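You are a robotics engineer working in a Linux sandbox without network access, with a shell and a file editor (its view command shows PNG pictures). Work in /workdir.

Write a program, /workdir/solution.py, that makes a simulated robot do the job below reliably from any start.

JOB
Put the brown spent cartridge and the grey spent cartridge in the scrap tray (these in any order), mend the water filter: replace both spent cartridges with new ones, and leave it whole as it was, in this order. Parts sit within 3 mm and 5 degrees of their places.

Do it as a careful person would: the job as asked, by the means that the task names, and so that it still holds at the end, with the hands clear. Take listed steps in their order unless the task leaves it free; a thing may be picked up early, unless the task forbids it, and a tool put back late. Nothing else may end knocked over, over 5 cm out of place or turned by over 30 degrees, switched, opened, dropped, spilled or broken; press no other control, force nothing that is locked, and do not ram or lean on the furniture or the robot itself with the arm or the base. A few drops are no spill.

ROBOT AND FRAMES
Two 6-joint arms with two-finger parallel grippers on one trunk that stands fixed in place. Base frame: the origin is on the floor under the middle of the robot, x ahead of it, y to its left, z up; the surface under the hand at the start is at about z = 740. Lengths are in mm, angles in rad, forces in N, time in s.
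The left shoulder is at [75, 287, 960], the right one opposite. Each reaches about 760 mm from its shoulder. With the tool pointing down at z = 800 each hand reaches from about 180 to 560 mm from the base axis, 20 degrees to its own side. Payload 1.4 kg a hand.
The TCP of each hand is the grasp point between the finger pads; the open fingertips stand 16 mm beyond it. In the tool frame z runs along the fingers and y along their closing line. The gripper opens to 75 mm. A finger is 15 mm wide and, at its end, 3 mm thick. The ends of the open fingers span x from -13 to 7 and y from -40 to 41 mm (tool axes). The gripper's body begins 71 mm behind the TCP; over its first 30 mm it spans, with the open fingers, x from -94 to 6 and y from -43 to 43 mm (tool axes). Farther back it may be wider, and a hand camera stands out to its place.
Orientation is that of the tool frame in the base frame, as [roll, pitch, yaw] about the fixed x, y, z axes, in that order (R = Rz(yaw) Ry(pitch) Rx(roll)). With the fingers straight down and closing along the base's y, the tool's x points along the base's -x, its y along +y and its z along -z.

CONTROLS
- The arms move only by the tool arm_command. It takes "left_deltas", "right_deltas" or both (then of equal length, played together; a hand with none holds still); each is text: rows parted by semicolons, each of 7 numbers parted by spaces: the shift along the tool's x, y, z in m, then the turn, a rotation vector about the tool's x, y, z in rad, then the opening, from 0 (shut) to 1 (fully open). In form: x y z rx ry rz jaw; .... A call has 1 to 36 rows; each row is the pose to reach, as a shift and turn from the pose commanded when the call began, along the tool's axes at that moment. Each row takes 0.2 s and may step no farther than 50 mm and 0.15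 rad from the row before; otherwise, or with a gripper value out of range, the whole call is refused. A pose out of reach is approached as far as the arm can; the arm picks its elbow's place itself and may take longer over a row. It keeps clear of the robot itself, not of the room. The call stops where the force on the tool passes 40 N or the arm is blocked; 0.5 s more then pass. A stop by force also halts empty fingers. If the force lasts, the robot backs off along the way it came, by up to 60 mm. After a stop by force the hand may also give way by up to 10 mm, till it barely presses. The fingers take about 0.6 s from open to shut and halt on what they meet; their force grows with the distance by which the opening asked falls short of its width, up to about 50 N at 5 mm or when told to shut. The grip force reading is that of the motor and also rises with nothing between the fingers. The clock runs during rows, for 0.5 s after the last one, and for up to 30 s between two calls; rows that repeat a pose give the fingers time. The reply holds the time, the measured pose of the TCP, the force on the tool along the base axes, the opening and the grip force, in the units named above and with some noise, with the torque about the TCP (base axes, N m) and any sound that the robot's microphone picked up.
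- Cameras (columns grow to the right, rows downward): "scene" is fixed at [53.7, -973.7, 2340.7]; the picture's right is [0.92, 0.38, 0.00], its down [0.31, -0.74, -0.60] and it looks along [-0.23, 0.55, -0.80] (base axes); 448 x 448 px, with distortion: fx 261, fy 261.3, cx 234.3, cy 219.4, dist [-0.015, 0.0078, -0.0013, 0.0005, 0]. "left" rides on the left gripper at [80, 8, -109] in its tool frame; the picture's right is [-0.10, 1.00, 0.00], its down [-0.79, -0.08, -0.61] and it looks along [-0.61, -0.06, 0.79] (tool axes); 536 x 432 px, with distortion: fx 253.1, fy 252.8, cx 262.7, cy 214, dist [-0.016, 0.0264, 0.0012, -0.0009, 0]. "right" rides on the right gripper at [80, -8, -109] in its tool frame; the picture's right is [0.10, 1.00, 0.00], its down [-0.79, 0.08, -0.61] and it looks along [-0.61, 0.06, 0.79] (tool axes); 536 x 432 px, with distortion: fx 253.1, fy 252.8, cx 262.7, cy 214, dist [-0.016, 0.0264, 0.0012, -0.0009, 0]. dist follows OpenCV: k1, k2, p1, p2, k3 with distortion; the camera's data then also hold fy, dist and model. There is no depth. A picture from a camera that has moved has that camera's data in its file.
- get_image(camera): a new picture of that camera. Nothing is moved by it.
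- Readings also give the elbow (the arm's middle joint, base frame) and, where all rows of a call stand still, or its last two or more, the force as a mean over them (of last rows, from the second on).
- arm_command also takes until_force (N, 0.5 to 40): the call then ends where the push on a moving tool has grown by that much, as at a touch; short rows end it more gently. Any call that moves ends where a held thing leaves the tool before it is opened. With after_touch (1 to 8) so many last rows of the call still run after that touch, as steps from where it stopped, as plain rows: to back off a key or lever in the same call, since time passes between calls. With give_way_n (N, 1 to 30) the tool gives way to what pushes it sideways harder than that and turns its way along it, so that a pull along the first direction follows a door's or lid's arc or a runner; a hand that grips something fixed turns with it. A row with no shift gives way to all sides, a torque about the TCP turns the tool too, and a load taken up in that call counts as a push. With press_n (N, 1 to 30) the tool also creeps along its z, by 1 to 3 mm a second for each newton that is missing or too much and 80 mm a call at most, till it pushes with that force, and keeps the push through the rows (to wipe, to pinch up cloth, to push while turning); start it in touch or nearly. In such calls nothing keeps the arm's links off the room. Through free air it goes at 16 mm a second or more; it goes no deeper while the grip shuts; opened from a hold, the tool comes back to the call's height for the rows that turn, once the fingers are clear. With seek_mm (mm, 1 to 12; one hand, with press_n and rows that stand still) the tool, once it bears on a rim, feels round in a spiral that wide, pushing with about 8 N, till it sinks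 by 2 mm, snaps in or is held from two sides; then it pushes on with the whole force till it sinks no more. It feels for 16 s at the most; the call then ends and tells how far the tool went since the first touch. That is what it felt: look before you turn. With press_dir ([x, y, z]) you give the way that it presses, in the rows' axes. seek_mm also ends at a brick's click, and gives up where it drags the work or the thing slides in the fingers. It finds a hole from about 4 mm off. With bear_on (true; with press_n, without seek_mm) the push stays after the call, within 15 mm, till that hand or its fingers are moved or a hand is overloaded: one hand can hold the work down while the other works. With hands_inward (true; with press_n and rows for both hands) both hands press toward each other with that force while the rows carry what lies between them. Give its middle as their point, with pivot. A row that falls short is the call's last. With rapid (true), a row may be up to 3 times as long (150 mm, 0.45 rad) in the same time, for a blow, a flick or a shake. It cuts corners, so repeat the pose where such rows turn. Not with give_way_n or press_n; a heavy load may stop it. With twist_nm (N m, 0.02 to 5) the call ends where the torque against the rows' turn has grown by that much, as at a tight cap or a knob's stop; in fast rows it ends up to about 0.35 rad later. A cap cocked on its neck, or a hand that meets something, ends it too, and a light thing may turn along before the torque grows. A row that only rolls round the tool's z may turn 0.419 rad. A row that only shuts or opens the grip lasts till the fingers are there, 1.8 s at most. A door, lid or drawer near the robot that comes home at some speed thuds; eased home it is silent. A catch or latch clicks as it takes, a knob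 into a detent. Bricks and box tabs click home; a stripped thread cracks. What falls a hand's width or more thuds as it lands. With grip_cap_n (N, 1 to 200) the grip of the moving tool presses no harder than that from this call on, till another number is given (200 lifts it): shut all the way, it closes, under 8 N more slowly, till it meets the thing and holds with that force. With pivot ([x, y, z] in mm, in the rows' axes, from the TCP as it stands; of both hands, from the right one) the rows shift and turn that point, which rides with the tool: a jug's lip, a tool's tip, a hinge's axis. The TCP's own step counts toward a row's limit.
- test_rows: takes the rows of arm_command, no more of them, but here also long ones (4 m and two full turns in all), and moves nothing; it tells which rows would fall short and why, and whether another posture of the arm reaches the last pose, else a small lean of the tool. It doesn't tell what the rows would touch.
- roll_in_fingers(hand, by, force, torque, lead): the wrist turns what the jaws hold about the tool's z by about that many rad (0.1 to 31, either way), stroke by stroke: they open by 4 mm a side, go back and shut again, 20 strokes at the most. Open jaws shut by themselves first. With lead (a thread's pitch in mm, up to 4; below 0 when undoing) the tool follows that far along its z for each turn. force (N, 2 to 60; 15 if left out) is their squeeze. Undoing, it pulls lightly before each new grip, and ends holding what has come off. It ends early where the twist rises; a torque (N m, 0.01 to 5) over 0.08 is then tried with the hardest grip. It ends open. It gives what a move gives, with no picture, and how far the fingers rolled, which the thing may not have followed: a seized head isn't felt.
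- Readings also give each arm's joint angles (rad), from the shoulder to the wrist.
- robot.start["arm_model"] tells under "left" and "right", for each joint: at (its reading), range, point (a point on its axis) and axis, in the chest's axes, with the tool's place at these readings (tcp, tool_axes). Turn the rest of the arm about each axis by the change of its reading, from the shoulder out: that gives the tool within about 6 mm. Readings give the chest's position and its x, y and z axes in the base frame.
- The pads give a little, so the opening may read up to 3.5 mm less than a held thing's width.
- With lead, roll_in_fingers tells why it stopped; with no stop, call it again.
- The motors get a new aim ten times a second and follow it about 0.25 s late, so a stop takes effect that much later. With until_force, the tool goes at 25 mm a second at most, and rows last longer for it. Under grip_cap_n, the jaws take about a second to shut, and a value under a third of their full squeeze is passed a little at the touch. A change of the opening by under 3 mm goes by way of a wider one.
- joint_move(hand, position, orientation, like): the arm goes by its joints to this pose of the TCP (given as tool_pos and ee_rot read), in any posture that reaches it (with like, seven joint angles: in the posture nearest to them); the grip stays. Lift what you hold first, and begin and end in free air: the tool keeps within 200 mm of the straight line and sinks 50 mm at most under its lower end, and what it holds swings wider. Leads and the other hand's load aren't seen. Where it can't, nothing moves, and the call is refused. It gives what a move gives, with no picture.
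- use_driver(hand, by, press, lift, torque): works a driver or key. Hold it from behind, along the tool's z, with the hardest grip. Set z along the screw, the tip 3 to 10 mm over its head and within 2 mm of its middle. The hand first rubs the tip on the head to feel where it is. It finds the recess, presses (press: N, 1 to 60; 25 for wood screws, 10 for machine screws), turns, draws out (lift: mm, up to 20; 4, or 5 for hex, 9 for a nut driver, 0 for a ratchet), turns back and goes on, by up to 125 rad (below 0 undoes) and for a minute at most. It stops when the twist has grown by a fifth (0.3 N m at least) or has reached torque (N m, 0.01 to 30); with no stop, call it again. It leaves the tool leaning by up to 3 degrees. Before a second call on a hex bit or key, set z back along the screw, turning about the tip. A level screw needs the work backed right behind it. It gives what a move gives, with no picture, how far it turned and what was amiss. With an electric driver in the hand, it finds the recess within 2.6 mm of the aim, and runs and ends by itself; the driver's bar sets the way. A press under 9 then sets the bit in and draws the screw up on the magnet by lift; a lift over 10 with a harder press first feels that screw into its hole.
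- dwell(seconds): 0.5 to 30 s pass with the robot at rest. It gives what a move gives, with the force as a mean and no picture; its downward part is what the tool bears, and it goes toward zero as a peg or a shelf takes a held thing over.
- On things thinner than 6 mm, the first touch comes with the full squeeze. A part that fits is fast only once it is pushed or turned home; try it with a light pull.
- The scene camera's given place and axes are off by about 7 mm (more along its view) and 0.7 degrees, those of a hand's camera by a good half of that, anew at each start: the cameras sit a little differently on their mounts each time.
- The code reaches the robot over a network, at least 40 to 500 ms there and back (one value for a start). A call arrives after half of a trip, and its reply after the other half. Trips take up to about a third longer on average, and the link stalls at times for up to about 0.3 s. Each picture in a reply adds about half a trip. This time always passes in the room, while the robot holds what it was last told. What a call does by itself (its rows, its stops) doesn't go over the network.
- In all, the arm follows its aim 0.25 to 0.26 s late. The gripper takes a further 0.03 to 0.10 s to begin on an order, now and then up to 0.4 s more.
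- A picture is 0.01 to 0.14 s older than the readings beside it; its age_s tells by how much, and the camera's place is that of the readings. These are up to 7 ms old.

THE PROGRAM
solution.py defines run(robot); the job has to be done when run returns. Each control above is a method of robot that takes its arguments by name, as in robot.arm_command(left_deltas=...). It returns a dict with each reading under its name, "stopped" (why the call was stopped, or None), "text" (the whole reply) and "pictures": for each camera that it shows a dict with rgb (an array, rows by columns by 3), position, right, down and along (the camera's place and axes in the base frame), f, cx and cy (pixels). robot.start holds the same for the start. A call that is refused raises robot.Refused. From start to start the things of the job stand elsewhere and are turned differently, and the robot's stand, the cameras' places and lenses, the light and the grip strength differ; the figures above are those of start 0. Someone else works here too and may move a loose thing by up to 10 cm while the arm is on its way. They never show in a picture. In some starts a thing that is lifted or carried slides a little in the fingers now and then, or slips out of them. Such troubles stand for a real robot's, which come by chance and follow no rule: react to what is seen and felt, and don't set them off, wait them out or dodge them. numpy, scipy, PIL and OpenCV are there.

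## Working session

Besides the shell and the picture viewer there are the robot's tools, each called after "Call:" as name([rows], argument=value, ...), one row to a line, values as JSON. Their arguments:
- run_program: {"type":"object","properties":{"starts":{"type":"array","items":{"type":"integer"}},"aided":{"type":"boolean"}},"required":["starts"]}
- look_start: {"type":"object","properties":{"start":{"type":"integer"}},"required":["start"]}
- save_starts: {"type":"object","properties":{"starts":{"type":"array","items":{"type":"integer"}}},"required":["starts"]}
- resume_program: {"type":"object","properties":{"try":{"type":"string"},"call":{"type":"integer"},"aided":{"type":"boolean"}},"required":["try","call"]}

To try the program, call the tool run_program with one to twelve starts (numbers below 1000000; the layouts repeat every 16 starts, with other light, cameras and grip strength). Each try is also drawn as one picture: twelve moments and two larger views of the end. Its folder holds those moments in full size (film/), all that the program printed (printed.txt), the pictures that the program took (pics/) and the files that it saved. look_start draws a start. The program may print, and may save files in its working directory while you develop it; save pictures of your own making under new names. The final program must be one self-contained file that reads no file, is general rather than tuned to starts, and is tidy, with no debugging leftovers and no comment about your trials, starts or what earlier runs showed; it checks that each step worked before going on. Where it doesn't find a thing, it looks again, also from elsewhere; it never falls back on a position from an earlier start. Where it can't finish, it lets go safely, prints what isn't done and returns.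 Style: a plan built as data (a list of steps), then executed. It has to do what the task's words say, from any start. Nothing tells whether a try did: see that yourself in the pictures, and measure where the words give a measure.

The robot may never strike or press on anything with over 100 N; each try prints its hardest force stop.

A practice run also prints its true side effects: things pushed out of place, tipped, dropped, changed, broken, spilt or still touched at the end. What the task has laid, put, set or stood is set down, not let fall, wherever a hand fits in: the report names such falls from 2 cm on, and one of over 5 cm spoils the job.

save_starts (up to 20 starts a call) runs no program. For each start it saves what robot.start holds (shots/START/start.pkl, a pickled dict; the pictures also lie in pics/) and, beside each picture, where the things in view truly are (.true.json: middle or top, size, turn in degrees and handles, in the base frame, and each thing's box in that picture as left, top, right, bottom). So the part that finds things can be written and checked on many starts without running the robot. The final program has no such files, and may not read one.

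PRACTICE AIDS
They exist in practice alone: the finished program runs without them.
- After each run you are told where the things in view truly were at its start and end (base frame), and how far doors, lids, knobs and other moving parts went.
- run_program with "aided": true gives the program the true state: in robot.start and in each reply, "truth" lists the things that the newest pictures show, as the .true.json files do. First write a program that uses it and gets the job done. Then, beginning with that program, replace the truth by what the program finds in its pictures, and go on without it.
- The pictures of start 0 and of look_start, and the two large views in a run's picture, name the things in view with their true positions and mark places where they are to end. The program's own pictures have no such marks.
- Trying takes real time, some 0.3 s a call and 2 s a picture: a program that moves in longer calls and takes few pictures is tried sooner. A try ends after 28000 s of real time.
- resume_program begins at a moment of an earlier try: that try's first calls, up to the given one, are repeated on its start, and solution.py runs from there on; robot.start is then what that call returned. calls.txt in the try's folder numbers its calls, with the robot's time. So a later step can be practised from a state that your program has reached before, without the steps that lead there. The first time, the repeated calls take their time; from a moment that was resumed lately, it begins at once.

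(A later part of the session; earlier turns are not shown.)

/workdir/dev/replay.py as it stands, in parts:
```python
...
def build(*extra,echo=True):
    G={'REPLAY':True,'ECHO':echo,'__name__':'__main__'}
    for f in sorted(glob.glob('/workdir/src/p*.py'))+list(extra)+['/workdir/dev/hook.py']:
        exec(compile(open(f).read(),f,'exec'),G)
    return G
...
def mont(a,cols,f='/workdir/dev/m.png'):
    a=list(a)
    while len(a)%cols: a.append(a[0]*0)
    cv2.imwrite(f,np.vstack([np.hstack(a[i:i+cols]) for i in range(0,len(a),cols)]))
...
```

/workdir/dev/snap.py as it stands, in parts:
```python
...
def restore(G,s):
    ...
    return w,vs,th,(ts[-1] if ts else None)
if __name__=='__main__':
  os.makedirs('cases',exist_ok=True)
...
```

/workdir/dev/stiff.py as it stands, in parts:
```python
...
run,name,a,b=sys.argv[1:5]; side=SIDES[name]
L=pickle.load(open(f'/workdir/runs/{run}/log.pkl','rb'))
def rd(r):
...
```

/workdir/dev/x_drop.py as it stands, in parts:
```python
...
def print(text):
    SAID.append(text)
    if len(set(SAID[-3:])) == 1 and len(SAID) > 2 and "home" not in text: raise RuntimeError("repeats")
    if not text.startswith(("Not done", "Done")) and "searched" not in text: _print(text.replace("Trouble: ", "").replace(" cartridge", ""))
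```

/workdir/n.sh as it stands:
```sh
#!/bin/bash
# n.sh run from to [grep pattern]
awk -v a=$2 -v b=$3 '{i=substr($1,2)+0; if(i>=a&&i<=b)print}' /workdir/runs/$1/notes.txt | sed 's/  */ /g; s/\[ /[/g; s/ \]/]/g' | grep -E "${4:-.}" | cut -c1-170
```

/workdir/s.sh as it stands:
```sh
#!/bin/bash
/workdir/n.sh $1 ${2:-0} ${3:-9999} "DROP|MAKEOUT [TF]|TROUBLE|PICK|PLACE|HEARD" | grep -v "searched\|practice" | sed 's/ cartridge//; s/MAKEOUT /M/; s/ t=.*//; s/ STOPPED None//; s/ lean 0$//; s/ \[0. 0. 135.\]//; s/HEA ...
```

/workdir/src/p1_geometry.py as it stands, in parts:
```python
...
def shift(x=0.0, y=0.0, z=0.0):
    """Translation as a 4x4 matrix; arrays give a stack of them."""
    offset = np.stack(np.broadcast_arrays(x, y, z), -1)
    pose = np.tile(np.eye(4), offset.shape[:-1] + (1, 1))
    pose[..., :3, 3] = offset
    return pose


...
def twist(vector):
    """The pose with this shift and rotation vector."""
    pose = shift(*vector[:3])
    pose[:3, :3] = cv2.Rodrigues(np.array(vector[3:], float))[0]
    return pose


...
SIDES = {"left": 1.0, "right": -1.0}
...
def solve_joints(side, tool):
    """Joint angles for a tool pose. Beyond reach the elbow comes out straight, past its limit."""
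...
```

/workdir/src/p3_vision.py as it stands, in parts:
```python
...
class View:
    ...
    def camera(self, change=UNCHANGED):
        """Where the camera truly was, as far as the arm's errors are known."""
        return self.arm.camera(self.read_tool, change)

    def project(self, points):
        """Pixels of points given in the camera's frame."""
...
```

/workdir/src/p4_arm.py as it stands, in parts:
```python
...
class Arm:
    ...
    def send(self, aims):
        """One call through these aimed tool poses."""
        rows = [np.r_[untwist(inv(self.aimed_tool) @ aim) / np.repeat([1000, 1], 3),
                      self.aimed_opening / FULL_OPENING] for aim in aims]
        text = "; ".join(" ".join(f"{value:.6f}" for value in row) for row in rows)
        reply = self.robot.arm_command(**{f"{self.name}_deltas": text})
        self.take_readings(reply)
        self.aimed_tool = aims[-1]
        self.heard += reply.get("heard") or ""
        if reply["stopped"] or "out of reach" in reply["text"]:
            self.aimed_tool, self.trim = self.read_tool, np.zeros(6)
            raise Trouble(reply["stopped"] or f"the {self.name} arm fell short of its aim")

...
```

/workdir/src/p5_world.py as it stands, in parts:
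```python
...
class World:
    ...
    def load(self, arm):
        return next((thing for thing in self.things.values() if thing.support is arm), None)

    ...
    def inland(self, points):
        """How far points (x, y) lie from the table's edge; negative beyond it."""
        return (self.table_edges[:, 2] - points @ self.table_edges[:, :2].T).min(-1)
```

```bash
cd /workdir; ./s.sh 036_start41 0 220; ./n.sh 036_start41 100 215 "MAKEOUT|SEARCH|glide|first new" | head -50; echo; ./s.sh 036_start32; echo; ./s.sh 036_start43
```

```text
[27] ^ R lid w18 t10 h-0;[36] pop;[37] v R lid None [300. 50. 740.];[46] ^ L front spent w12 t40 h180;[61] v L front spent tray [-35. -52. 4.];[71] ^ R rear spent w12 t30 h-0;[81] v R rear spent tray [-35. 52. 4.];[92] ^ L first new w12 t30 h-0;[103] v L first new None [300. 450. 740.];[106] None STOPPED stopped in row 6 (left hand): the held thing ;[106] TROUBLE stopped in row 6 (left hand): the held thing L the;[139] MFalse;[148] MFalse;[148] TROUBLE the first new is nowhere to be seen;[179] MFalse;[189] MFalse;[189] TROUBLE the first new is nowhere to be seen;
[100] glide l [527.5 41.4 823.] miss [-0.5 0.5 0.6] [-0. -0.3 0.1] F [1.5 0.4 1.9] w 41.6
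[102] glide l [526.8 41.9 873.1] miss [-4.4 3.4 -12.3] [0.9 1.6 0.1] F [-0.2 -0.5 -1.5] w 11.2
[103] see l 75/80 d200 x3 o1 first new c [525.1 45.6 813.6] 144.8 lean 1.3
[103] PLACE left first new cartridge None [300. 450. 740.] lean 0
[105] see l 89/96 d200 x0 o1 first new c [302.2 450.9 831.5] 112.4 lean 0.8
[107] LOCATE first new cartridge
[107] SEARCH first new cartridge
[139] MAKEOUT at [780. -100. 815.] 4
[139] MAKEOUT False
[148] MAKEOUT at [650. 60. 815.] 4
[148] MAKEOUT False
[148] TROUBLE the first new cartridge is nowhere to be seen
[148] LOCATE first new cartridge
[148] SEARCH first new cartridge
[179] MAKEOUT at [650. 70. 815.] 4
[179] MAKEOUT False
[189] MAKEOUT at [780. -85. 815.] 4
[189] MAKEOUT False
[189] TROUBLE the first new cartridge is nowhere to be seen
[189] LOCATE first new cartridge
[189] SEARCH first new cartridge

[27] ^ L lid w18 t30 h180;[38] pop;[39] v L lid None [250. 575. 740.];[50] ^ L front spent w12 t20 h180;[61] v L front spent tray [-35. -52. 4.];[71] ^ R rear spent w32 t30 h-90;[81] v R rear spent tray [-35. 52. 4.];[95] ^ L first new w12 t60 h180;[106] v L first new jug [-32.5 0. 45.];[126] ^ R second new w32 t60 h-90;[139] v R second new jug [57.5 0. 45.];[155] None STOPPED stopped in row 12 (right hand): the arm was b;[155] TROUBLE stopped in row 12 (right hand): the arm was blocke;[157] v R second new jug [57.5 0. 45.];[174] None STOPPED stopped in row 12 (right hand): the arm was b;[174] TROUBLE stopped in row 12 (right hand): the arm was blocke;[176] v R second new jug [57.5 0. 45.];[193] None STOPPED stopped in row 12 (right hand): the arm was b;[193] TROUBLE stopped in row 12 (right hand): the arm was blocke;[195] v R second new jug [57.5 0. 45.];[212] None STOPPED stopped in row 12 (right hand): the arm was b;[212] TROUBLE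 stopped in row 12 (right hand): the arm was blocke;[214] v R second new jug [57.5 0. 45.];[231] None STOPPED stopped in row 12 (right hand): the arm was b;[231] TROUBLE stopped in row 12 (right hand): the arm was blocke;[233] v R second new jug [57.5 0. 45.];[250] None STOPPED stopped in row 12 (right hand): the arm was b;[250] TROUBLE stopped in row 12 (right hand): the arm was blocke;[252] v R second new jug [57.5 0. 45.];[269] None STOPPED stopped in row 12 (right hand): the arm was b;[269] TROUBLE stopped in row 12 (right hand): the arm was blocke;[271] v R second new jug [57.5 0. 45.];[288] None STOPPED stopped in row 12 (right hand): the arm was b;[288] TROUBLE stopped in row 12 (right hand): the arm was blocke;[290] v R second new jug [57.5 0. 45.];[307] None STOPPED stopped in row 12 (right hand): the arm was b;[307] TROUBLE stopped in row 12 (right hand): the arm was blocke;[309] v R second new jug [57.5 0. 45.];[326] None STOPPED stopped in row 12 (right hand): the arm was b;[326] TROUBLE stopped in row 12 (right hand): the arm was blocke;[328] v R second new jug [57.5 0. 45.];[354] ^ L lid w18 t30 h180;[363] None STOPPED stopped in row 8 (left hand): the held thing ;[363] TROUBLE stopped in row 8 (left hand): the held thing L the;[395] MTrue;[397] ^ L lid w18 t30 h180;[407] v L lid jug;[419] snap;

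[28] ^ L lid w18 t10 h180;[37] pop;[38] v L lid None [225. 600. 740.];[47] ^ L front spent w12 t10 h180;[57] v L front spent tray [-35. -52. 4.];[67] ^ L rear spent w12 t30 h180;[78] v L rear spent tray [-35. 52. 4.];[93] ^ L first new w32 t30 h-90;[104] v L first new jug [-32.5 0. 45.];[124] ^ R second new w32 t40 h-90;[141] TROUBLE the fingers missed the second new;[150] ^ R second new w20 t40 h-17;[167] v R second new None [250. 175. 740.];[178] ^ L second new w12 t30 h180;[190] v L second new jug [57.5 0. 45.];[206] ^ L lid w18 t10 h180;[216] v L lid jug;[237] TROUBLE the lid did not go home;[238] v L lid jug;[250] snap;
```

View /workdir/runs/036_start41/film.png

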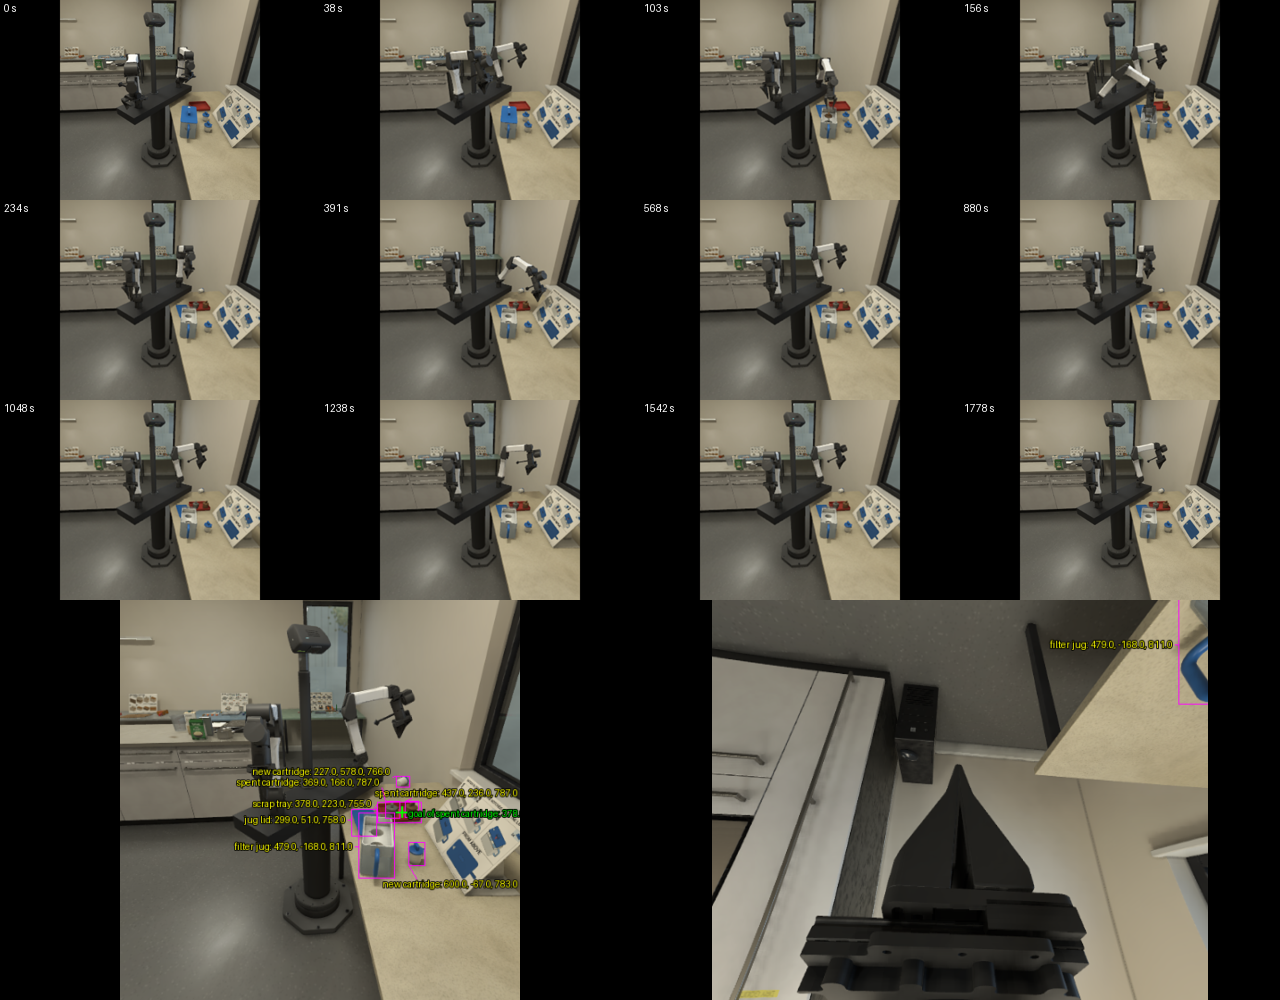

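```bash
cd /workdir/dev; python3 snap.py 036_start41:235; ls cases | grep 036; cat > t_tmp.py <<'E'
from snap import *
G=build(echo=False); globals().update({k:v for k,v in G.items() if k!='__name__'})
out=[]
for f in sorted(glob.glob('cases/patches_036_start41*')):
    w,vs,th,tr=restore(G,pickle.load(open(f,'rb')))
    print(f,np.round(w.table_edges,2).tolist(), w.inland(np.array([227,578.])))
    for v in vs[:5]:
        u=v.project((inv(v.camera())@[227,578,766,1])[:3]); print(u)
        im=np.ascontiguousarray(v.rgb.clip(0,255).astype(np.uint8)[...,::-1]); cv2.circle(im,tuple(int(x) for x in u),30,(0,0,255),1)
        out.append(cv2.resize(im,None,fx=.5,fy=.5)[::-1,::-1])
mont(out,5)
E
python3 t_tmp.py
```

```text
make_out_036_start41_139.pkl
make_out_036_start41_148.pkl
make_out_036_start41_179.pkl
make_out_036_start41_189.pkl
make_out_036_start41_221.pkl
make_out_036_start41_230.pkl
patches_036_start41_129.pkl
patches_036_start41_169.pkl
patches_036_start41_211.pkl
cases/patches_036_start41_129.pkl [[-0.72, -0.7, -128.56], [-0.7, 0.72, 241.32], [0.7, -0.72, 837.68], [0.76, 0.64, 627.96]] -14.162007905176239
[367.4  15.4]
[ 647.  -294.6]
[ 2600.  -3742.4]
[  7211.9 -10644. ]
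[ 594.  -354.9]
cases/patches_036_start41_169.pkl [[-0.72, -0.7, -128.56], [-0.7, 0.72, 241.32], [0.7, -0.72, 837.68], [0.76, 0.64, 627.96]] -14.162007905176239
[ 563.2 -216.6]
[ 1518.6 -1775. ]
[  5311.7 -13454.2]
[  6339.3 -12254.6]
[ 2276.5 -2929.7]
cases/patches_036_start41_211.pkl [[-0.72, -0.7, -128.56], [-0.7, 0.72, 241.32], [0.7, -0.72, 837.68], [0.76, 0.64, 627.96]] -14.162007905176239
[420.3  16.6]
[ 728.8 -368.1]
[ 4807.6 -8448.5]
[  7064.8 -10949.1]
[ 711.7 -410.6]
```

View /workdir/dev/m.png

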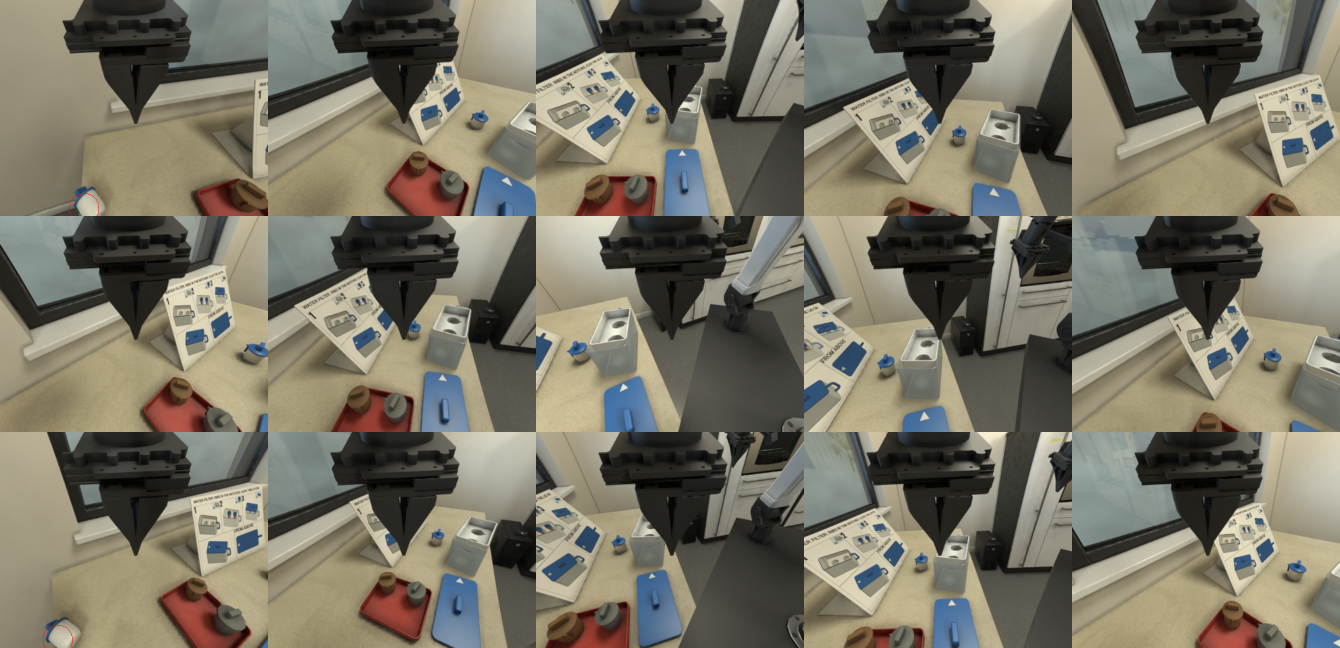

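```bash
cd /workdir; ./n.sh 036_start32 139 176 "glide|second new|stroke" | cut -c1-130; echo; ./n.sh 036_start32 334 353 "glide|second new|stroke"| cut -c1-130; python3 - <<'E'
import pickle
L=pickle.load(open('runs/036_start32/log.pkl','rb'))
print(L[155][1]); print(L[155][2]['text'][:1500])
E
```

```text
[139] see r 68/114 d157 x2 o1 second new [723.4 -88.9 812.6] -53.8 lean 2.9
[139] PLACE right second new cartridge jug [57.5 0. 45.] lean 0
[141] see r 61/109 d158 x0 o1 second new [438.9 -102.4 938.4] -68.9 lean 1.2
[142] glide r [439.8 -99.2 948.4] miss [-3.7 -2.2 -5.2] [-1. 1.2 0.2] F [0.5 -0.1 0.5] w 31.6
[143] glide r [439.8 -99.2 948.4] miss [-1.3 -1.1 -3.1] [-0.4 0.7 0.2] F [-0.7 -1.1 -0.2] w 31.6
[144] glide r [439.8 -99.2 948.4] miss [-1.4 -0.6 -2.5] [-0.5 0.5 -0.1] F [-0.7 -1.2 -0.2] w 31.6
[145] glide r [439.8 -99.2 948.4] miss [-1.4 -0.5 -2.1] [-0.1 0.4 -0.] F [0.6 0.4 -0.5] w 31.6
[146] see r 65/114 d156 x0 o1 second new [441.5 -99.3 905.4] -69.3 lean 0.9
[147] glide r [440. -98.9 931.3] miss [-1.5 -1.2 0.2] [-0.1 0.5 -0.] F [-0.2 -0.8 -0.3] w 31.6
[148] glide r [440. -98.9 931.3] miss [-1.3 -0.5 -1.7] [-0.1 0.4 -0.] F [-0.2 0.5 -0.9] w 31.6
[149] glide r [440. -98.9 931.3] miss [-1. -0.8 -2.4] [-0.2 0.4 -0.1] F [-0.2 -0.7 -1.3] w 31.6
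[150] glide r [440. -98.9 931.3] miss [-1.2 -0.4 -2.3] [-0.2 0.4 -0.1] F [-0.6 -0.9 -1.1] w 31.6
[151] glide r [440. -98.9 931.3] miss [-0.7 -0. -1.9] [-0. 0.3 -0.] F [-0.9 -0.1 -0.9] w 31.6
[152] glide r [439.9 -98.9 902.3] miss [1.5 -0.3 2.6] [0.1 -0.5 -0.3] F [0.7 0.3 0.3] w 31.6
[153] glide r [439.8 -99. 877.3] miss [1.6 -0.1 2.6] [0.2 -0.5 -0.3] F [0.6 0.2 -0.5] w 31.6
[154] glide r [439.8 -99. 866.3] miss [1.9 0.6 4.1] [0.3 -0.8 -0.3] F [0.2 -0.1 0.5] w 31.6
[157] glide r [441.8 -99.3 920.2] miss [-0.5 -0. -7.] [-0.4 0.6 -0.1] F [1.4 0.8 -2.1] w 31.6
[157] PLACE right second new cartridge jug [57.5 0. 45.] lean 0
[159] see r 65/114 d156 x0 o1 second new [436.8 -102.5 930.7] -69.0 lean 3.6
[160] glide r [440.4 -98.7 948.3] miss [-5.7 -3. -8.7] [-1.3 2.4 0.3] F [0.2 -0.4 0.2] w 31.6
[161] glide r [440.4 -98.7 948.3] miss [-3.5 -1.8 -7.7] [-0.9 1.5 0.1] F [0.3 -0.2 -0.3] w 31.6
[162] glide r [440.4 -98.7 948.3] miss [-3.5 -1.7 -7.6] [-0.9 1.5 0.2] F [0.1 0.2 -1.4] w 31.6
[163] glide r [440.4 -98.7 948.3] miss [-3.1 -1.8 -5.8] [-0.8 1.3 0.] F [1.7 1.3 -1.5] w 31.6
[164] glide r [440.4 -98.7 948.3] miss [-3.1 -1.8 -5.2] [-0.8 1.2 -0.] F [0.9 -0.3 -1.3] w 31.6
[165] see r 68/116 d157 x0 o1 second new [439.9 -100.6 902.1] -69.3 lean 1.6
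[166] glide r [440.2 -98.7 931.3] miss [-2.9 -1.7 0.3] [-0.5 0.7 -0.] F [-0.3 -0.8 0.3] w 31.6
[167] glide r [440.2 -98.7 931.3] miss [-3.2 -2.3 -3.6] [-0.3 0.9 0.1] F [0.1 0.4 0.2] w 31.6
[168] glide r [440.2 -98.7 931.3] miss [-3.3 -2. -4.5] [-0.4 1. 0.] F [-1.2 -0.9 -0.6] w 31.6
[169] glide r [440.2 -98.7 931.3] miss [-2.5 -1.7 -3.5] [-0.3 0.9 0.1] F [-0.8 -0.9 -2.] w 31.6
[170] glide r [440.2 -98.7 931.3] miss [-2. -1.2 -2.4] [-0.4 0.8 -0.2] F [-1.6 -1.3 -1.] w 31.6
[171] glide r [440.1 -98.7 902.3] miss [1. -0.1 2.1] [-0.1 -0.2 -0.4] F [-0.5 -0.8 0.6] w 31.6
[172] glide r [440. -98.7 877.3] miss [1.3 0.4 3.3] [-0. -0.3 -0.4] F [0.3 0.2 0.6] w 31.6
[173] glide r [440. -98.8 866.3] miss [1.8 0.6 4.1] [0. -0.4 -0.3] F [0.2 -0.9 1.] w 31.6
[176] glide r [441.4 -98.4 920.1] miss [-0.3 -0.4 -6.2] [-0.4 0.6 0.] F [1.1 0.5 -2.1] w 31.6
[176] PLACE right second new cartridge jug [57.5 0. 45.] lean 0

[334] glide r [440.8 -98.2 948.3] miss [-2.3 -1.2 -5.4] [-0.6 0.9 0.] F [1. 0.4 -0.8] w 31.3
[335] glide r [440.8 -98.2 948.3] miss [-2.5 -1.3 -4.5] [-0.6 0.9 0.] F [0.1 -0.1 -2.] w 31.3
[336] see r 79/121 d167 x13 o1 second new [444.2 -98. 896.9] -69.1 lean 2.0
[337] glide r [440.3 -98.7 937.4] miss [-1.6 -0.5 1.2] [0.1 -0.1 -0.3] F [-2.4 -0.8 -1.2] w 31.3
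[338] glide r [440.3 -98.7 937.4] miss [-1.2 -0.2 -0.6] [-0.1 0.3 -0.1] F [-2.1 -1.4 -0.8] w 31.3
[339] glide r [440.3 -98.7 937.4] miss [-1.2 -0.2 -0.6] [-0.1 0.3 -0.1] F [-1.3 -1.3 -0.9] w 31.3
[340] glide r [440.3 -98.7 937.4] miss [-1. -0.7 -1.1] [-0.1 0.3 -0.2] F [-1.2 -0.5 -0.5] w 31.3
[341] glide r [440.3 -98.7 937.4] miss [-1.3 0.2 -1.] [-0.1 0.4 0.3] F [-1.7 -0.4 -1.4] w 31.3
[342] glide r [440.2 -98.8 908.4] miss [3.3 0.8 5.] [0.1 -0.5 -0.2] F [1.2 0.5 0.5] w 31.3
[343] glide r [440.1 -98.8 883.4] miss [3.2 0.5 6.3] [0.3 -0.7 -0.1] F [-1.1 -1.6 2.2] w 31.3
[344] glide r [440.1 -98.8 872.4] miss [3. 0.5 8.6] [0.3 -0.8 0.1] F [-1.6 -0.7 2.1] w 31.3
[345] stroke [0.4 -1.7 -1.7] [-0.4 -0.2 0.2] F [0. 0.2 9.3] 
[346] glide r [439.2 -99.4 871.8] miss [2.8 0.9 5.5] [0.3 -0.9 -0.] F [-2. -1.1 -0.5] w 31.3
[348] glide r [442.1 -98.6 915.9] miss [-3.9 -2. -8.6] [-0.7 1.1 0.] F [0.4 -0.4 -1.1] w 61.0
[349] see r NO second new [446.4 -97. 830.8] -69.0 lean 0.4
[349] LOCATE second new cartridge
[351] see r 71/81 d284 x1 o1 second new [443.5 -99.2 827.8] -69.1 lean 0.9
{'right_deltas': '0.011723 -0.000601 -0.001380 0.000816 0.038563 -0.003921 0.000000; 0.023362 -0.001238 -0.003147 0.001637 0.077132 -0.007782 0.000000; 0.034903 -0.001909 -0.005300 0.002464 0.115707 -0.011583 0.000000; 0.046331 -0.002613 -0.007834 0.003298 0.154288 -0.015325 0.000000; 0.057633 -0.003349 -0.010744 0.004142 0.192874 -0.019008 0.000000; 0.068795 -0.004115 -0.014026 0.004994 0.231466 -0.022632 0.000000; 0.079804 -0.004910 -0.017673 0.005858 0.270063 -0.026196 0.000000; 0.090645 -0.005733 -0.021681 0.006733 0.308666 -0.029702 0.000000; 0.101307 -0.006582 -0.026043 0.007622 0.347274 -0.033148 0.000000; 0.101307 -0.006582 -0.026043 0.007622 0.347274 -0.033148 0.000000; 0.101307 -0.006582 -0.026043 0.007622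 0.347274 -0.033148 0.000000; 0.101307 -0.006582 -0.026043 0.007622 0.347274 -0.033148 0.000000'}
t: 281.2
left_tool_pos: [226.2, 475.7, 1078.6]
left_ee_rot: [3.101, 0.438, -2.358]
left_contact_force: [0.6, -0.8, -1.0]
left_mean force: [0.32, 0.05, 0.07]
left_wrist_torque: [-0.01, 0.02, -0.02]
left_gripper_width: 41.4
left_grasp_force: 0.0
left_joint angles: [-0.785, -0.274, 0.0, 1.676, 1.302, 1.609, -0.002]
left_elbow: [25.6, 261.5, 1214.6]
right_tool_pos: [445.8, -91.8, 873.0]
right_ee_rot: [-3.134, 1.073, -2.726]
right_contact_force: [0.6, 0.1, 0.8]
right_mean force: [-0.16, 0.63, 9.68]
right_wrist_torque: [0.02, -0.08, -0.02]
right_gripper_width: 31.6
right_grasp_force: 50.1
right_joint angles: [0.531, 0.241, 0.0, 2.423, -0.592, 1.679, 0.056]
right_elbow: [133.3, -257.3, 1217.4]
right joints allow a turn about the tool's z of: [1.92, -2.094]
chest position: [-0.1, 0.1, 959.9]
chest axes: [[1.0, 0.0, 0.0], [0.0, 1.0, 0.0], [0.0, 0.0, 1.0]]
stops so far: 1
stopped in row 12 (right hand): the arm was blocked; the commanded pose is now the measured one
```

```bash
cd /workdir; ./n.sh 036_start43 122 168 "glide|second new|stroke|best" | cut -c1-130; echo; ./n.sh 036_start43 224 252 "stroke|see"| cut -c1-130
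```

```text
[122] see r NO second new [630.8 -96.3 781.8] -73.2 lean 0.1
[124] see r 71/94 d265 x3 o1 second new [631.8 -96.4 781.6] -73.1 lean 0.0
[124] best_hold 9.4 right 1
[124] PICK right second new cartridge w32 tilt 40 head -90 t=271.0
[127] see r 91/110 d213 x6 o1 second new [632.7 -95.1 781.3] -73.0 lean 0.0
[128] glide r [631.9 -95.4 845.9] miss [-19.1 -4.3 -26.7] [-1.4 4.6 -0.2] F [0.7 -0.2 0.5] w 62.5
[129] glide r [631.9 -95.4 845.9] miss [-10.2 -2.9 -18.1] [-0.9 2.6 0.] F [-4.2 -0.9 -0.7] w 62.5
[130] glide r [631.9 -95.4 845.9] miss [-7.8 -3.8 -15.6] [-0.8 2. -0.1] F [3.6 1.7 -2.8] w 62.5
[131] glide r [631.9 -95.4 845.9] miss [-8.4 -2.3 -15.7] [-0.8 2. -0.] F [2.5 0.7 -0.3] w 62.5
[132] glide r [631.9 -95.4 845.9] miss [-8.4 -2.3 -15.6] [-0.8 2. -0.] F [2.2 1.3 0.2] w 62.5
[133] see r 102/122 d192 x2 o1 second new [633.2 -94.8 781.3] -73.0 lean 0.1
[134] glide r [632.4 -95.1 821.9] miss [-6.6 -2.7 -3.] [-0.4 1. 0.1] F [0.1 -0.2 1.3] w 62.5
[135] glide r [632.4 -95.1 821.9] miss [-9.3 -3.4 -11.9] [-0.6 1.7 0.1] F [-3.7 -1.2 1.] w 62.5
[136] glide r [632.4 -95.1 821.9] miss [-9.3 -3.5 -12.9] [-0.7 1.8 0.1] F [-2.9 -0.4 1.1] w 62.5
[137] glide r [632.4 -95.1 821.9] miss [-11.9 -5. -16.] [-0.9 2.4 -0.1] F [-10.3 -3.7 1.5] w 62.5
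[138] glide r [632.4 -95.1 821.9] miss [-11.4 -3.9 -15.2] [-1. 2.2 -0.1] F [1.3 0.5 0.6] w 62.5
[141] glide r [619.9 -99.5 866.3] miss [-18.7 -6. -34.9] [-1.8 5. 0.1] F [0.7 0.1 -0.6] w 61.5
[141] TROUBLE the fingers missed the second new cartridge
[142] glide r [601.1 -105.5 881.3] miss [-18.8 -6.3 -31.2] [-1.6 5. -0.] F [-1.9 -0.8 -1.6] w 61.5
[142] LOCATE second new cartridge
[144] see r 63/65 d267 x3 o0 second new [633.4 -94.9 781.2] -72.9 lean 0.1
[146] see r 54/56 d312 x2 o0 second new [633.6 -94.8 781.2] -72.9 lean 0.1
[148] see r 50/64 d419 x0 o0 second new [633.9 -94.8 781.2] -72.9 lean 0.1
[150] RELOCATED second new [556.4 -75.4 781.2] -71.1 lean 0.1
[150] see r 91/107 d265 x1 o1 second new [556.3 -75.4 781.4] -71.7 lean 0.1
[150] best_hold 10.2 right 1
[150] PICK right second new cartridge w20 tilt 40 head -17 t=311.5
[153] see r 113/130 d199 x6 o1 second new [557.4 -74.7 781.6] -71.7 lean 0.2
[154] glide r [560.5 -77.6 846.2] miss [-13.2 -3.3 -12.9] [-0.2 3. -0.2] F [0.9 -0.3 0.8] w 51.0
[155] glide r [560.5 -77.6 846.2] miss [-18. -6.1 -21.9] [-1.1 4. -0.3] F [-4. -0.5 0.8] w 50.9
[156] glide r [560.5 -77.6 846.2] miss [-17.7 -5.7 -22.9] [-1.6 4. 0.1] F [5. 0.8 3.] w 50.8
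[157] glide r [560.5 -77.6 846.2] miss [-17.8 -5.7 -22.9] [-1.6 4. 0.] F [1.9 0.3 1.6] w 51.0
[158] glide r [560.5 -77.6 846.2] miss [-17.8 -5.7 -22.9] [-1.6 4. 0.] F [2.5 0. 1.8] w 51.0
[159] see r 104/127 d180 x12 o1 second new [556.2 -75.6 781.8] -71.7 lean 0.2
[160] glide r [559.3 -78.6 822.4] miss [-11.8 0.9 -1.4] [0.9 2.2 0.2] F [3.4 -0.6 4.3] w 50.9
[161] glide r [559.3 -78.6 822.4] miss [-10.9 0.3 -1.5] [0.5 2. 0.4] F [9.1 0.7 7.1] w 50.9
[162] glide r [559.3 -78.6 822.4] miss [-10.4 0.3 -2.3] [0.5 1.8 0.4] F [2.7 -0.1 6.4] w 50.9
[163] glide r [559.3 -78.6 822.4] miss [-10.4 0.3 -2.4] [0.5 1.8 0.4] F [1.6 0. 6.7] w 50.9
[164] glide r [559.3 -78.6 822.4] miss [-10.1 0.2 -2.5] [0.5 1.8 0.] F [2.4 1.1 7.9] w 50.9
[166] glide r [551.3 -78.5 869.5] miss [-19.9 -5.9 -25.9] [-2. 5.1 0.] F [-2.9 -1.7 -1.7] w 11.1
[167] see r 81/101 d176 x8 o1 second new [525.8 -81.6 806.1] -88.1 lean 7.1
[167] PLACE right second new cartridge None [250. 175. 740.] lean 0

[226] see l NO jug [391.5 -2. 811.2] -53.6 lean 0.4
[226] see l 179/179 d157 x0 o1 lid [378.6 18.5 939.8] -53.3 lean 0.5
[226] see l NO first new c [355.4 42.9 828.9] -53.8 lean 0.3
[226] see l NO second new [409.4 -30.6 828.4] -53.7 lean 1.0
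[231] stroke [-8.6 -5.6 9.3] [-4.6 3.7 -0.1] F [3.6 -2.7 5.] 
[232] stroke [-8.7 1.7 7.9] [-3.6 3.4 0.8] F [-0.7 -3.9 3.] 
[233] stroke [-9.4 2.3 4.8] [-0.2 3.7 0.5] F [1.9 -4.3 4.7] 
[234] stroke [-1.6 -0.8 4.8] [-0.5 3.2 -0.2] F [-6.1 7. 2.1] 
[235] stroke [5.6 -0.8 1.7] [-0.1 -1.3 -0.4] F [-4. 4.5 5.6] 
[236] stroke [2.1 -0.5 -1.6] [-0.4 -0.5 -0.3] F [-2.2 1.9 12.6] 
[240] see l NO jug [391.5 -2. 811.2] -53.6 lean 0.4
[240] see l 180/180 d156 x1 o1 lid [378.8 19.5 934.1] -53.8 lean 1.9
[240] see l NO first new c [355.4 42.9 828.9] -53.8 lean 0.3
[240] see l NO second new [409.4 -30.6 828.4] -53.7 lean 1.0
[242] see r 80/140 d503 x0 o1 jug [391. -2.9 811.2] -53.3 lean 0.4
[242] see r 109/121 d383 x1 o1 lid [378.5 19.4 933.8] -53.8 lean 2.0
[242] see r 35/37 d742 x2 o1 tray [300.5 357.4 755.3] 133.6 lean 0.6
[242] see r NO front spent [358.4 368.1 787.1] -91.1 lean 0.4
[242] see r 42/48 d690 x1 o1 rear spent [285.1 298.8 787.8] -78.6 lean 0.5
[242] see r NO first new c [355.7 42. 828.9] -53.5 lean 0.3
[242] see r NO second new [409.7 -31.3 828.5] -53.5 lean 1.0
[246] stroke [-9.3 3. 9.8] [4.3 3.5 -0.2] F [-1.9 2.1 0.7] 
[247] stroke [-7.7 -4.6 8.3] [3.1 3. -0.8] F [6. 0.7 3.6] 
[248] stroke [-9.4 -4.5 5.4] [0.1 3.5 -0.8] F [1.2 3.5 1.8] 
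[249] stroke [1.9 -1.6 4.] [0.3 2.2 -0.5] F [-4. 5.1 2.3] 
[250] stroke [2.8 -1.2 -0.4] [0.2 -0.7 -0.3] F [0.2 2.4 7.1] 
[251] stroke [0.1 -0.9 -2.4] [0.1 -0.1 -0.3] F [-0.8 1.1 14.] 
```

```bash
cd /workdir/dev; cat > t_lag.py <<'E'
from snap import *
G=build(echo=False); globals().update({k:v for k,v in G.items() if k!='__name__'})
np.set_printoptions(precision=0,suppress=True,linewidth=200)
def lags(run):
    L=pickle.load(open(f'/workdir/runs/{run}/log.pkl','rb')); out={}
    for name,side in SIDES.items():
        def rt(r):
            T=shift(*r[f'{name}_tool_pos']);T[:3,:3]=Rotation.from_euler('xyz',r[f'{name}_ee_rot']).as_matrix();return T
        aim=rt(L[0][2]); prev=solve_joints(side,aim); rows=[]
        for i,(n,k,r) in enumerate(L):
            if n=='arm_command' and f'{name}_deltas' in k:
                d=np.array([[float(x) for x in row.split()] for row in k[f'{name}_deltas'].split(';')])
                aim=aim@twist(d[-1,:6]*np.repeat([1000,1],3)); q=solve_joints(side,rt(r)); qa=solve_joints(side,aim)
                if len(d)>1 and (d[-1]==d[-2]).all(): rows.append((i,q,qa-q,q-prev,np.array(r.get(f'{name}_mean force',[0,0,0])),r[f'{name}_grasp_force'],r[f'{name}_gripper_width']))
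                prev=q
                if r['stopped'] or 'out of reach' in r['text']: aim=rt(r)
        out[name]=rows
    return out
if __name__=='__main__':
  allr={}
  for run in sys.argv[1:]:
    allr[run]=o=lags(run)
    for name,rows in o.items():
        i,q,lag,mv,F,gf,wd=map(np.array,zip(*rows)); free=norm(F,axis=1)<6; b=[];f=[]
        for j in range(6):
            up=free&(mv[:,j]>0.03);dn=free&(mv[:,j]<-0.03)
            u,d=(np.median(lag[m,j]) if m.any() else np.nan for m in (up,dn)); b.append((u+d)/2);f.append((u-d)/2)
        print(run,name[0],'bias',1000*np.array(b),'fric',1000*np.array(f))
  pickle.dump(allr,open('lags.pkl','wb'))
E
python3 t_lag.py $(cd ../runs; ls -d 036_* 031_* 032_* 035_*)
```

```text
031_start19 l bias [-1. -0. -4. -2.  1. -3.] fric [2. 3. 5. 6. 6. 6.]
031_start19 r bias [ 0. -1. -4. -1. -4.  0.] fric [3. 8. 6. 4. 3. 4.]
031_start20 l bias [ 1. -3. -4. -4. -2.  2.] fric [1. 9. 6. 8. 6. 5.]
031_start20 r bias [ 0. -1. -3. -2. -4.  1.] fric [2. 4. 4. 5. 6. 1.]
031_start23 l bias [-5. -1.  1. -4. nan nan] fric [ 6.  5.  3.  4. nan nan]
031_start23 r bias [-3. -4. -5. -6.  1. -2.] fric [3. 9. 7. 4. 5. 3.]
032_start20 l bias [-2. -1. -7. -1.  1. -0.] fric [1. 9. 6. 2. 6. 2.]
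032_start20 r bias [-0. -0. -2. -4. -2. -1.] fric [1. 7. 7. 4. 3. 3.]
032_start23 l bias [-1. -2. -2. -2. -2.  1.] fric [1. 7. 6. 4. 3. 2.]
032_start23 r bias [-3. -2. -3. -4.  4. -1.] fric [3. 6. 2. 5. 6. 6.]
035_start10 l bias [ 0. -0. -4.  1. -0. -1.] fric [2. 5. 4. 6. 4. 4.]
035_start10 r bias [-0.  1. -4.  0. -2. -2.] fric [1. 7. 6. 3. 4. 3.]
035_start11 l bias [ 1. -1. -3.  1.  0.  0.] fric [4. 6. 3. 3. 2. 4.]
035_start11 r bias [-0. -0.  2.  1. -1. nan] fric [ 2.  4.  5.  5.  7. nan]
035_start12 l bias [-1.  0. -2. -1. -0.  0.] fric [3. 6. 6. 4. 6. 2.]
035_start12 r bias [ 0.  0. -2. -1. -2.  0.] fric [2. 6. 5. 3. 4. 3.]
035_start8 l bias [-0.  2. -2.  1.  0. -1.] fric [3. 3. 4. 3. 5. 4.]
035_start8 r bias [-1. nan -2. -2. -2.  3.] fric [ 4. nan  3.  2.  4.  7.]
035_start9 l bias [-2.  2. -4.  0. -2.  0.] fric [3. 6. 5. 4. 5. 5.]
035_start9 r bias [ 0.  2. -4.  3. -0. -1.] fric [2. 6. 6. 6. 5. 5.]
036_start32 l bias [ 1. -1. -1. -1.  0. -1.] fric [3. 6. 4. 5. 4. 4.]
036_start32 r bias [  2. -10.  -2. -15.  -2.   1.] fric [ 2.  8.  4. 15.  6.  2.]
036_start40 l bias [ 1.  2. -3. -1. -2.  1.] fric [4. 8. 4. 4. 6. 4.]
036_start40 r bias [-1. -1. -3. -5. -3.  0.] fric [3. 6. 5. 5. 4. 4.]
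036_start41 l bias [ 1.  3. -4.  0. -0.  1.] fric [3. 7. 5. 4. 5. 4.]
036_start41 r bias [ 2.  1. -8.  5.  1.  2.] fric [2. 6. 4. 6. 5. 4.]
036_start42 l bias [ 1.  0. -3. -1. -2.  1.] fric [3. 6. 4. 7. 5. 5.]
036_start42 r bias [-1. -1. -3. -4. -1. -1.] fric [2. 7. 5. 7. 4. 1.]
036_start43 l bias [ 1.  1.  1. -4. -3.  1.] fric [2. 4. 2. 3. 5. 4.]
036_start43 r bias [ -3. -12. -23. -22. -12. -28.] fric [  2.   5. -13.  11.  18. -18.]
036_start44 l bias [-4. -0. -7. -1.  2.  0.] fric [1. 9. 4. 7. 9. 3.]
036_start44 r bias [-3. -2. -1. -3.  1.  1.] fric [3. 4. 3. 3. 6. 6.]
036_start45 l bias [ 2.  1. -2. -1. -1.  4.] fric [2. 5. 5. 4. 5. 5.]
036_start45 r bias [-2.  0. -5.  2. -0. -0.] fric [4. 7. 9. 7. 4. 4.]
036_start46 l bias [ 1. -2. -3. -0. -3.  1.] fric [3. 7. 6. 4. 3. 3.]
036_start46 r bias [ 2. -2. -6. -4. -2. -1.] fric [3. 6. 3. 8. 5. 6.]
036_start47 l bias [-1. -3. -2. -4. nan nan] fric [ 3.  6.  3.  5. nan nan]
036_start47 r bias [-6.  2. -3. -2.  1. -3.] fric [6. 5. 5. 4. 8. 7.]
```

```bash
cd /workdir/dev; cat > t_tmp.py <<'E'
import pickle,numpy as np
np.set_printoptions(precision=2,suppress=True,linewidth=200)
A=pickle.load(open('lags.pkl','rb'))
for run,a,b in (('036_start43',120,176),('036_start32',122,155)):
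  L=pickle.load(open(f'/workdir/runs/{run}/log.pkl','rb'))
  for i,q,lag,mv,F,gf,w in A[run]['right']:
    if a<=i<=b: print(i,q,(1000*lag).astype(int),F,[l for l in L[i][2]['text'].split('\n') if not l.startswith(('left','right_','t:','chest','right joints'))])
E
python3 t_tmp.py
```

```text
121 [ 0.38  1.11  0.38  1.04 -0.03  0.12] [-2 13  5 12  0 -5] [-6.58 -2.3  -0.76] []
123 [ 0.2   0.99  0.79  0.88  0.52 -0.75] [ -5 -23 -14 -32  19   2] [4.72 0.89 1.28] []
125 [ 0.2   0.99  0.83  0.87  0.52 -0.75] [ -5 -20 -52 -22  19   3] [3.93 0.62 0.14] []
126 [ 0.37  0.98  0.99  0.48 -0.03  0.1 ] [ -2 -21 -47 -33  -3  -5] [1.74 0.5  0.21] []
128 [ 0.38  1.    1.04  0.4  -0.03  0.1 ] [ -3 -14 -43 -27   0  -8] [0.46 0.09 1.44] []
129 [ 0.37  1.    1.02  0.38 -0.03  0.09] [ -3 -23 -47 -27   0  -7] [-4.74 -1.74 -0.83] []
130 [ 0.37  0.99  1.02  0.37 -0.03  0.09] [ -2 -28 -48 -19   1  -7] [ 5.34  2.16 -0.94] []
131 [ 0.37  0.99  1.03  0.37 -0.04  0.09] [ -4 -29 -49 -19   4  -8] [ 1.95  0.88 -0.72] []
132 [ 0.37  0.99  1.02  0.37 -0.04  0.09] [ -6 -29 -49 -19   6  -8] [ 2.32  0.68 -0.6 ] []
134 [ 0.37  1.    1.06  0.31 -0.03  0.09] [ -3  -5 -51 -21   2  -5] [0.75 0.47 1.43] []
135 [ 0.37  1.02  1.07  0.3  -0.03  0.09] [ -3  -6 -59 -16   0  -3] [-2.51 -1.34  1.29] []
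136 [ 0.37  1.02  1.07  0.3  -0.03  0.09] [ -3  -7 -59 -12   0  -2] [-3.74 -1.28  1.16] []
137 [ 0.37  1.02  1.08  0.3  -0.03  0.09] [ -2  -6 -67 -12   3  -3] [-0.58 -0.43  0.05] []
138 [ 0.37  1.02  1.07  0.31 -0.03  0.09] [ -4  -7 -62 -13   5  -4] [1.55 0.46 0.67] []
139 [ 0.37  1.02  1.07  0.31 -0.03  0.09] [ -3  -7 -61 -13   5  -3] [0.69 0.33 0.92] []
140 [ 0.37  1.02  1.07  0.31 -0.03  0.09] [ -3  -7 -62 -19   4  -4] [-3.71 -1.55  0.11] []
141 [ 0.37  0.98  1.01  0.51 -0.03  0.09] [ -1 -26 -54 -11   0   0] [ 2.53  0.53 -1.14] []
142 [ 0.37  0.96  0.93  0.69 -0.03  0.1 ] [  0 -17 -64 -10  -2  -1] [-3.46 -1.49 -1.5 ] []
143 [ 0.35  0.94  0.88  0.78  0.06 -0.04] [ -8 -36 -26 -35   6 -12] [-3.57 -0.69 -1.44] []
145 [ 0.52  0.92  0.79  0.97 -0.36  0.7 ] [ -2 -47   3 -40 -15  -2] [1.78 0.61 0.91] []
147 [ 0.07  0.81  0.66  1.32  0.45 -0.83] [ -8 -56  41 -64  27   0] [-6.9   0.06 -3.5 ] []
149 [ 0.15  0.98  0.87  0.84  0.62 -0.83] [  1 -16 -26 -52  21   9] [-0.34 -0.01  0.65] []
151 [ 0.15  0.98  0.88  0.83  0.62 -0.83] [  0 -17 -36 -39  22   7] [3.41 0.15 0.93] []
152 [ 0.31  1.1   0.71  1.11  0.66 -1.16] [  0   6 -97  15   7  -7] [-7.44 -1.59 -0.81] []
154 [ 0.31  1.1   0.78  1.02  0.68 -1.17] [  1  12 -73  11 -10  -3] [2.67 0.24 2.74] []
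155 [ 0.31  1.1   0.81  1.01  0.67 -1.17] [   3   19 -122   27   -7   -6] [-4.54 -1.44 -0.06] []
156 [ 0.31  1.11  0.79  1.02  0.66 -1.17] [   1   17 -105   27   -1   -3] [7.41 0.97 1.57] []
157 [ 0.31  1.11  0.79  1.02  0.66 -1.17] [   0   18 -103   26    3   -3] [ 0.74 -0.45  2.05] []
158 [ 0.31  1.11  0.79  1.02  0.66 -1.17] [   0   18 -103   26    7   -2] [ 2.75 -0.23  2.31] []
160 [ 0.31  1.09  0.84  0.94  0.7  -1.17] [  0  38 -68  16 -24  -5] [ 2.29 -0.75  6.2 ] []
161 [ 0.31  1.09  0.83  0.95  0.69 -1.18] [  0  35 -58   6 -36  -1] [ 0.84 -0.67  5.69] []
162 [ 0.31  1.09  0.84  0.94  0.69 -1.18] [  0  37 -64   6 -38   0] [4.98 0.33 7.14] []
163 [ 0.31  1.09  0.84  0.94  0.69 -1.18] [ -1  37 -64   5 -38   3] [ 2.56 -0.32  6.87] []
164 [ 0.31  1.09  0.84  0.93  0.69 -1.17] [ -1  39 -70  10 -37  -2] [ 2.06 -0.82  6.33] []
165 [ 0.31  1.1   0.83  0.94  0.69 -1.17] [ -1  32 -56   6 -34   3] [-3.19 -1.38  5.61] []
166 [ 0.31  1.09  0.75  1.13  0.68 -1.17] [ -2  -6 -82  -6   7  -1] [-3.93 -0.7  -2.48] []
168 [1.22 0.54 1.7  0.16 0.03 0.12] [ -4  -7  11 -79 -43 -48] [0.99 1.33 0.18] []
170 [1.22 0.6  1.73 0.08 0.03 0.13] [ -8   3   5 -73 -40 -53] [ 0.18 -1.33  0.98] []
171 [1.22 0.6  1.73 0.08 0.01 0.12] [-14   3  10 -85 -42 -65] [-0.66 -1.59  0.3 ] []
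172 [1.22 0.6  1.74 0.06 0.02 0.11] [-16   2   8 -68 -43 -60] [-0.15  0.9   1.74] []
173 [1.22 0.6  1.74 0.06 0.01 0.11] [-19   3   8 -70 -40 -61] [-1.02 -2.26  0.13] []
174 [1.22 0.6  1.74 0.06 0.01 0.11] [-21   3   9 -70 -40 -61] [-0.89 -0.68  1.01] []
175 [ 1.22  0.62  1.75 -0.01  0.01  0.11] [-21  24  17 -53 -37 -61] [-0.63 -1.8   4.76] []
176 [ 1.22  0.62  1.75 -0.01  0.01  0.12] [-22  22  14 -46 -33 -61] [-0.14 -0.04  3.02] []
127 [-0.8  -0.28  1.69  1.27  0.05 -0.03] [  0  -6   3   1 -10  10] [ 0.45 -0.23  0.52] []
129 [ 0.23  1.23  0.62  0.24  0.38 -0.23] [  1   0  15 -15   2   0] [-5.26 -0.98 -0.22] []
131 [ 0.23  1.26  0.67  0.16  0.38 -0.23] [ 1  4 10 -7  3  0] [ 1.1  -0.16  1.29] []
132 [ 0.23  1.26  0.7   0.15  0.38 -0.23] [ 2  6 -9  1  2 -1] [-0.31 -0.29  0.61] []
133 [ 0.23  1.26  0.68  0.15  0.38 -0.23] [ 3  5 -6  4  0 -1] [-7.45 -1.8   0.21] []
135 [ 0.24  1.29  0.7   0.1   0.38 -0.23] [ 2  8  3 -6  1 -2] [-1.75 -0.7   1.26] []
136 [ 0.24  1.3   0.7   0.09  0.38 -0.23] [ 2  2 11 -6  0  0] [1.1  0.05 0.5 ] []
137 [ 0.24  1.3   0.7   0.09  0.38 -0.23] [ 1  4  8 -3  0  1] [-3.37 -1.1   0.68] []
138 [ 0.24  1.27  0.61  0.26  0.38 -0.23] [  0 -25   9 -25   1   0] [-2.71 -0.62 -2.42] []
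140 [ 0.53 -0.05  2.18 -0.04 -0.1   0.05] [  3  -8  -4 -22  -7   4] [ 4.11  1.36 -0.02] []
142 [ 0.53  0.02  2.27 -0.17 -0.1   0.06] [  0   0   0 -25   0   5] [ 0.21 -0.3   0.96] []
143 [ 0.53  0.02  2.26 -0.19 -0.1   0.06] [  1  -3   0 -29  -4   6] [-0.82 -0.71 -1.05] []
144 [ 0.53  0.02  2.26 -0.19 -0.11  0.06] [  0  -5   0 -30   0   5] [ 0.4  -0.06 -1.46] []
145 [ 0.53  0.02  2.27 -0.19 -0.1   0.06] [  0  -5  -1 -24   0   3] [ 0.99  0.19 -0.17] []
147 [ 0.53  0.05  2.3  -0.26 -0.1   0.06] [  1   1   2 -36  -2   4] [ 0.11 -0.31  1.09] []
148 [ 0.53  0.06  2.31 -0.28 -0.1   0.06] [  0   0   0 -23  -2   2] [ 0.15 -0.19  0.46] []
149 [ 0.53  0.06  2.31 -0.27 -0.1   0.06] [  1  -2  -1 -24  -1   1] [-1.1  -0.92 -0.77] []
150 [ 0.53  0.06  2.31 -0.27 -0.1   0.06] [  0  -3  -2 -24  -1   0] [-0.79 -0.38 -2.11] []
151 [ 0.53  0.06  2.31 -0.28 -0.1   0.06] [  0  -5  -4 -19  -1  -2] [-0.19 -0.26 -0.77] []
152 [ 0.53  0.13  2.36 -0.42 -0.11  0.06] [  1   0   0 -16   3   0] [ 0.51 -0.01  1.55] []
153 [ 0.53  0.21  2.41 -0.54 -0.11  0.06] [  0   0  -1 -14   3   0] [0.44 0.11 1.25] []
154 [ 0.53  0.24  2.42 -0.59 -0.11  0.06] [  0   2  -1 -11   6  -1] [0.32 0.25 1.4 ] []
155 [ 0.53  0.24  2.42 -0.59 -0.11  0.06] [  1  60  52 226  17   7] [-0.16  0.63  9.68] ['stops so far: 1', 'stopped in row 12 (right hand): the arm was blocked; the commanded pose is now the measured one']
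```

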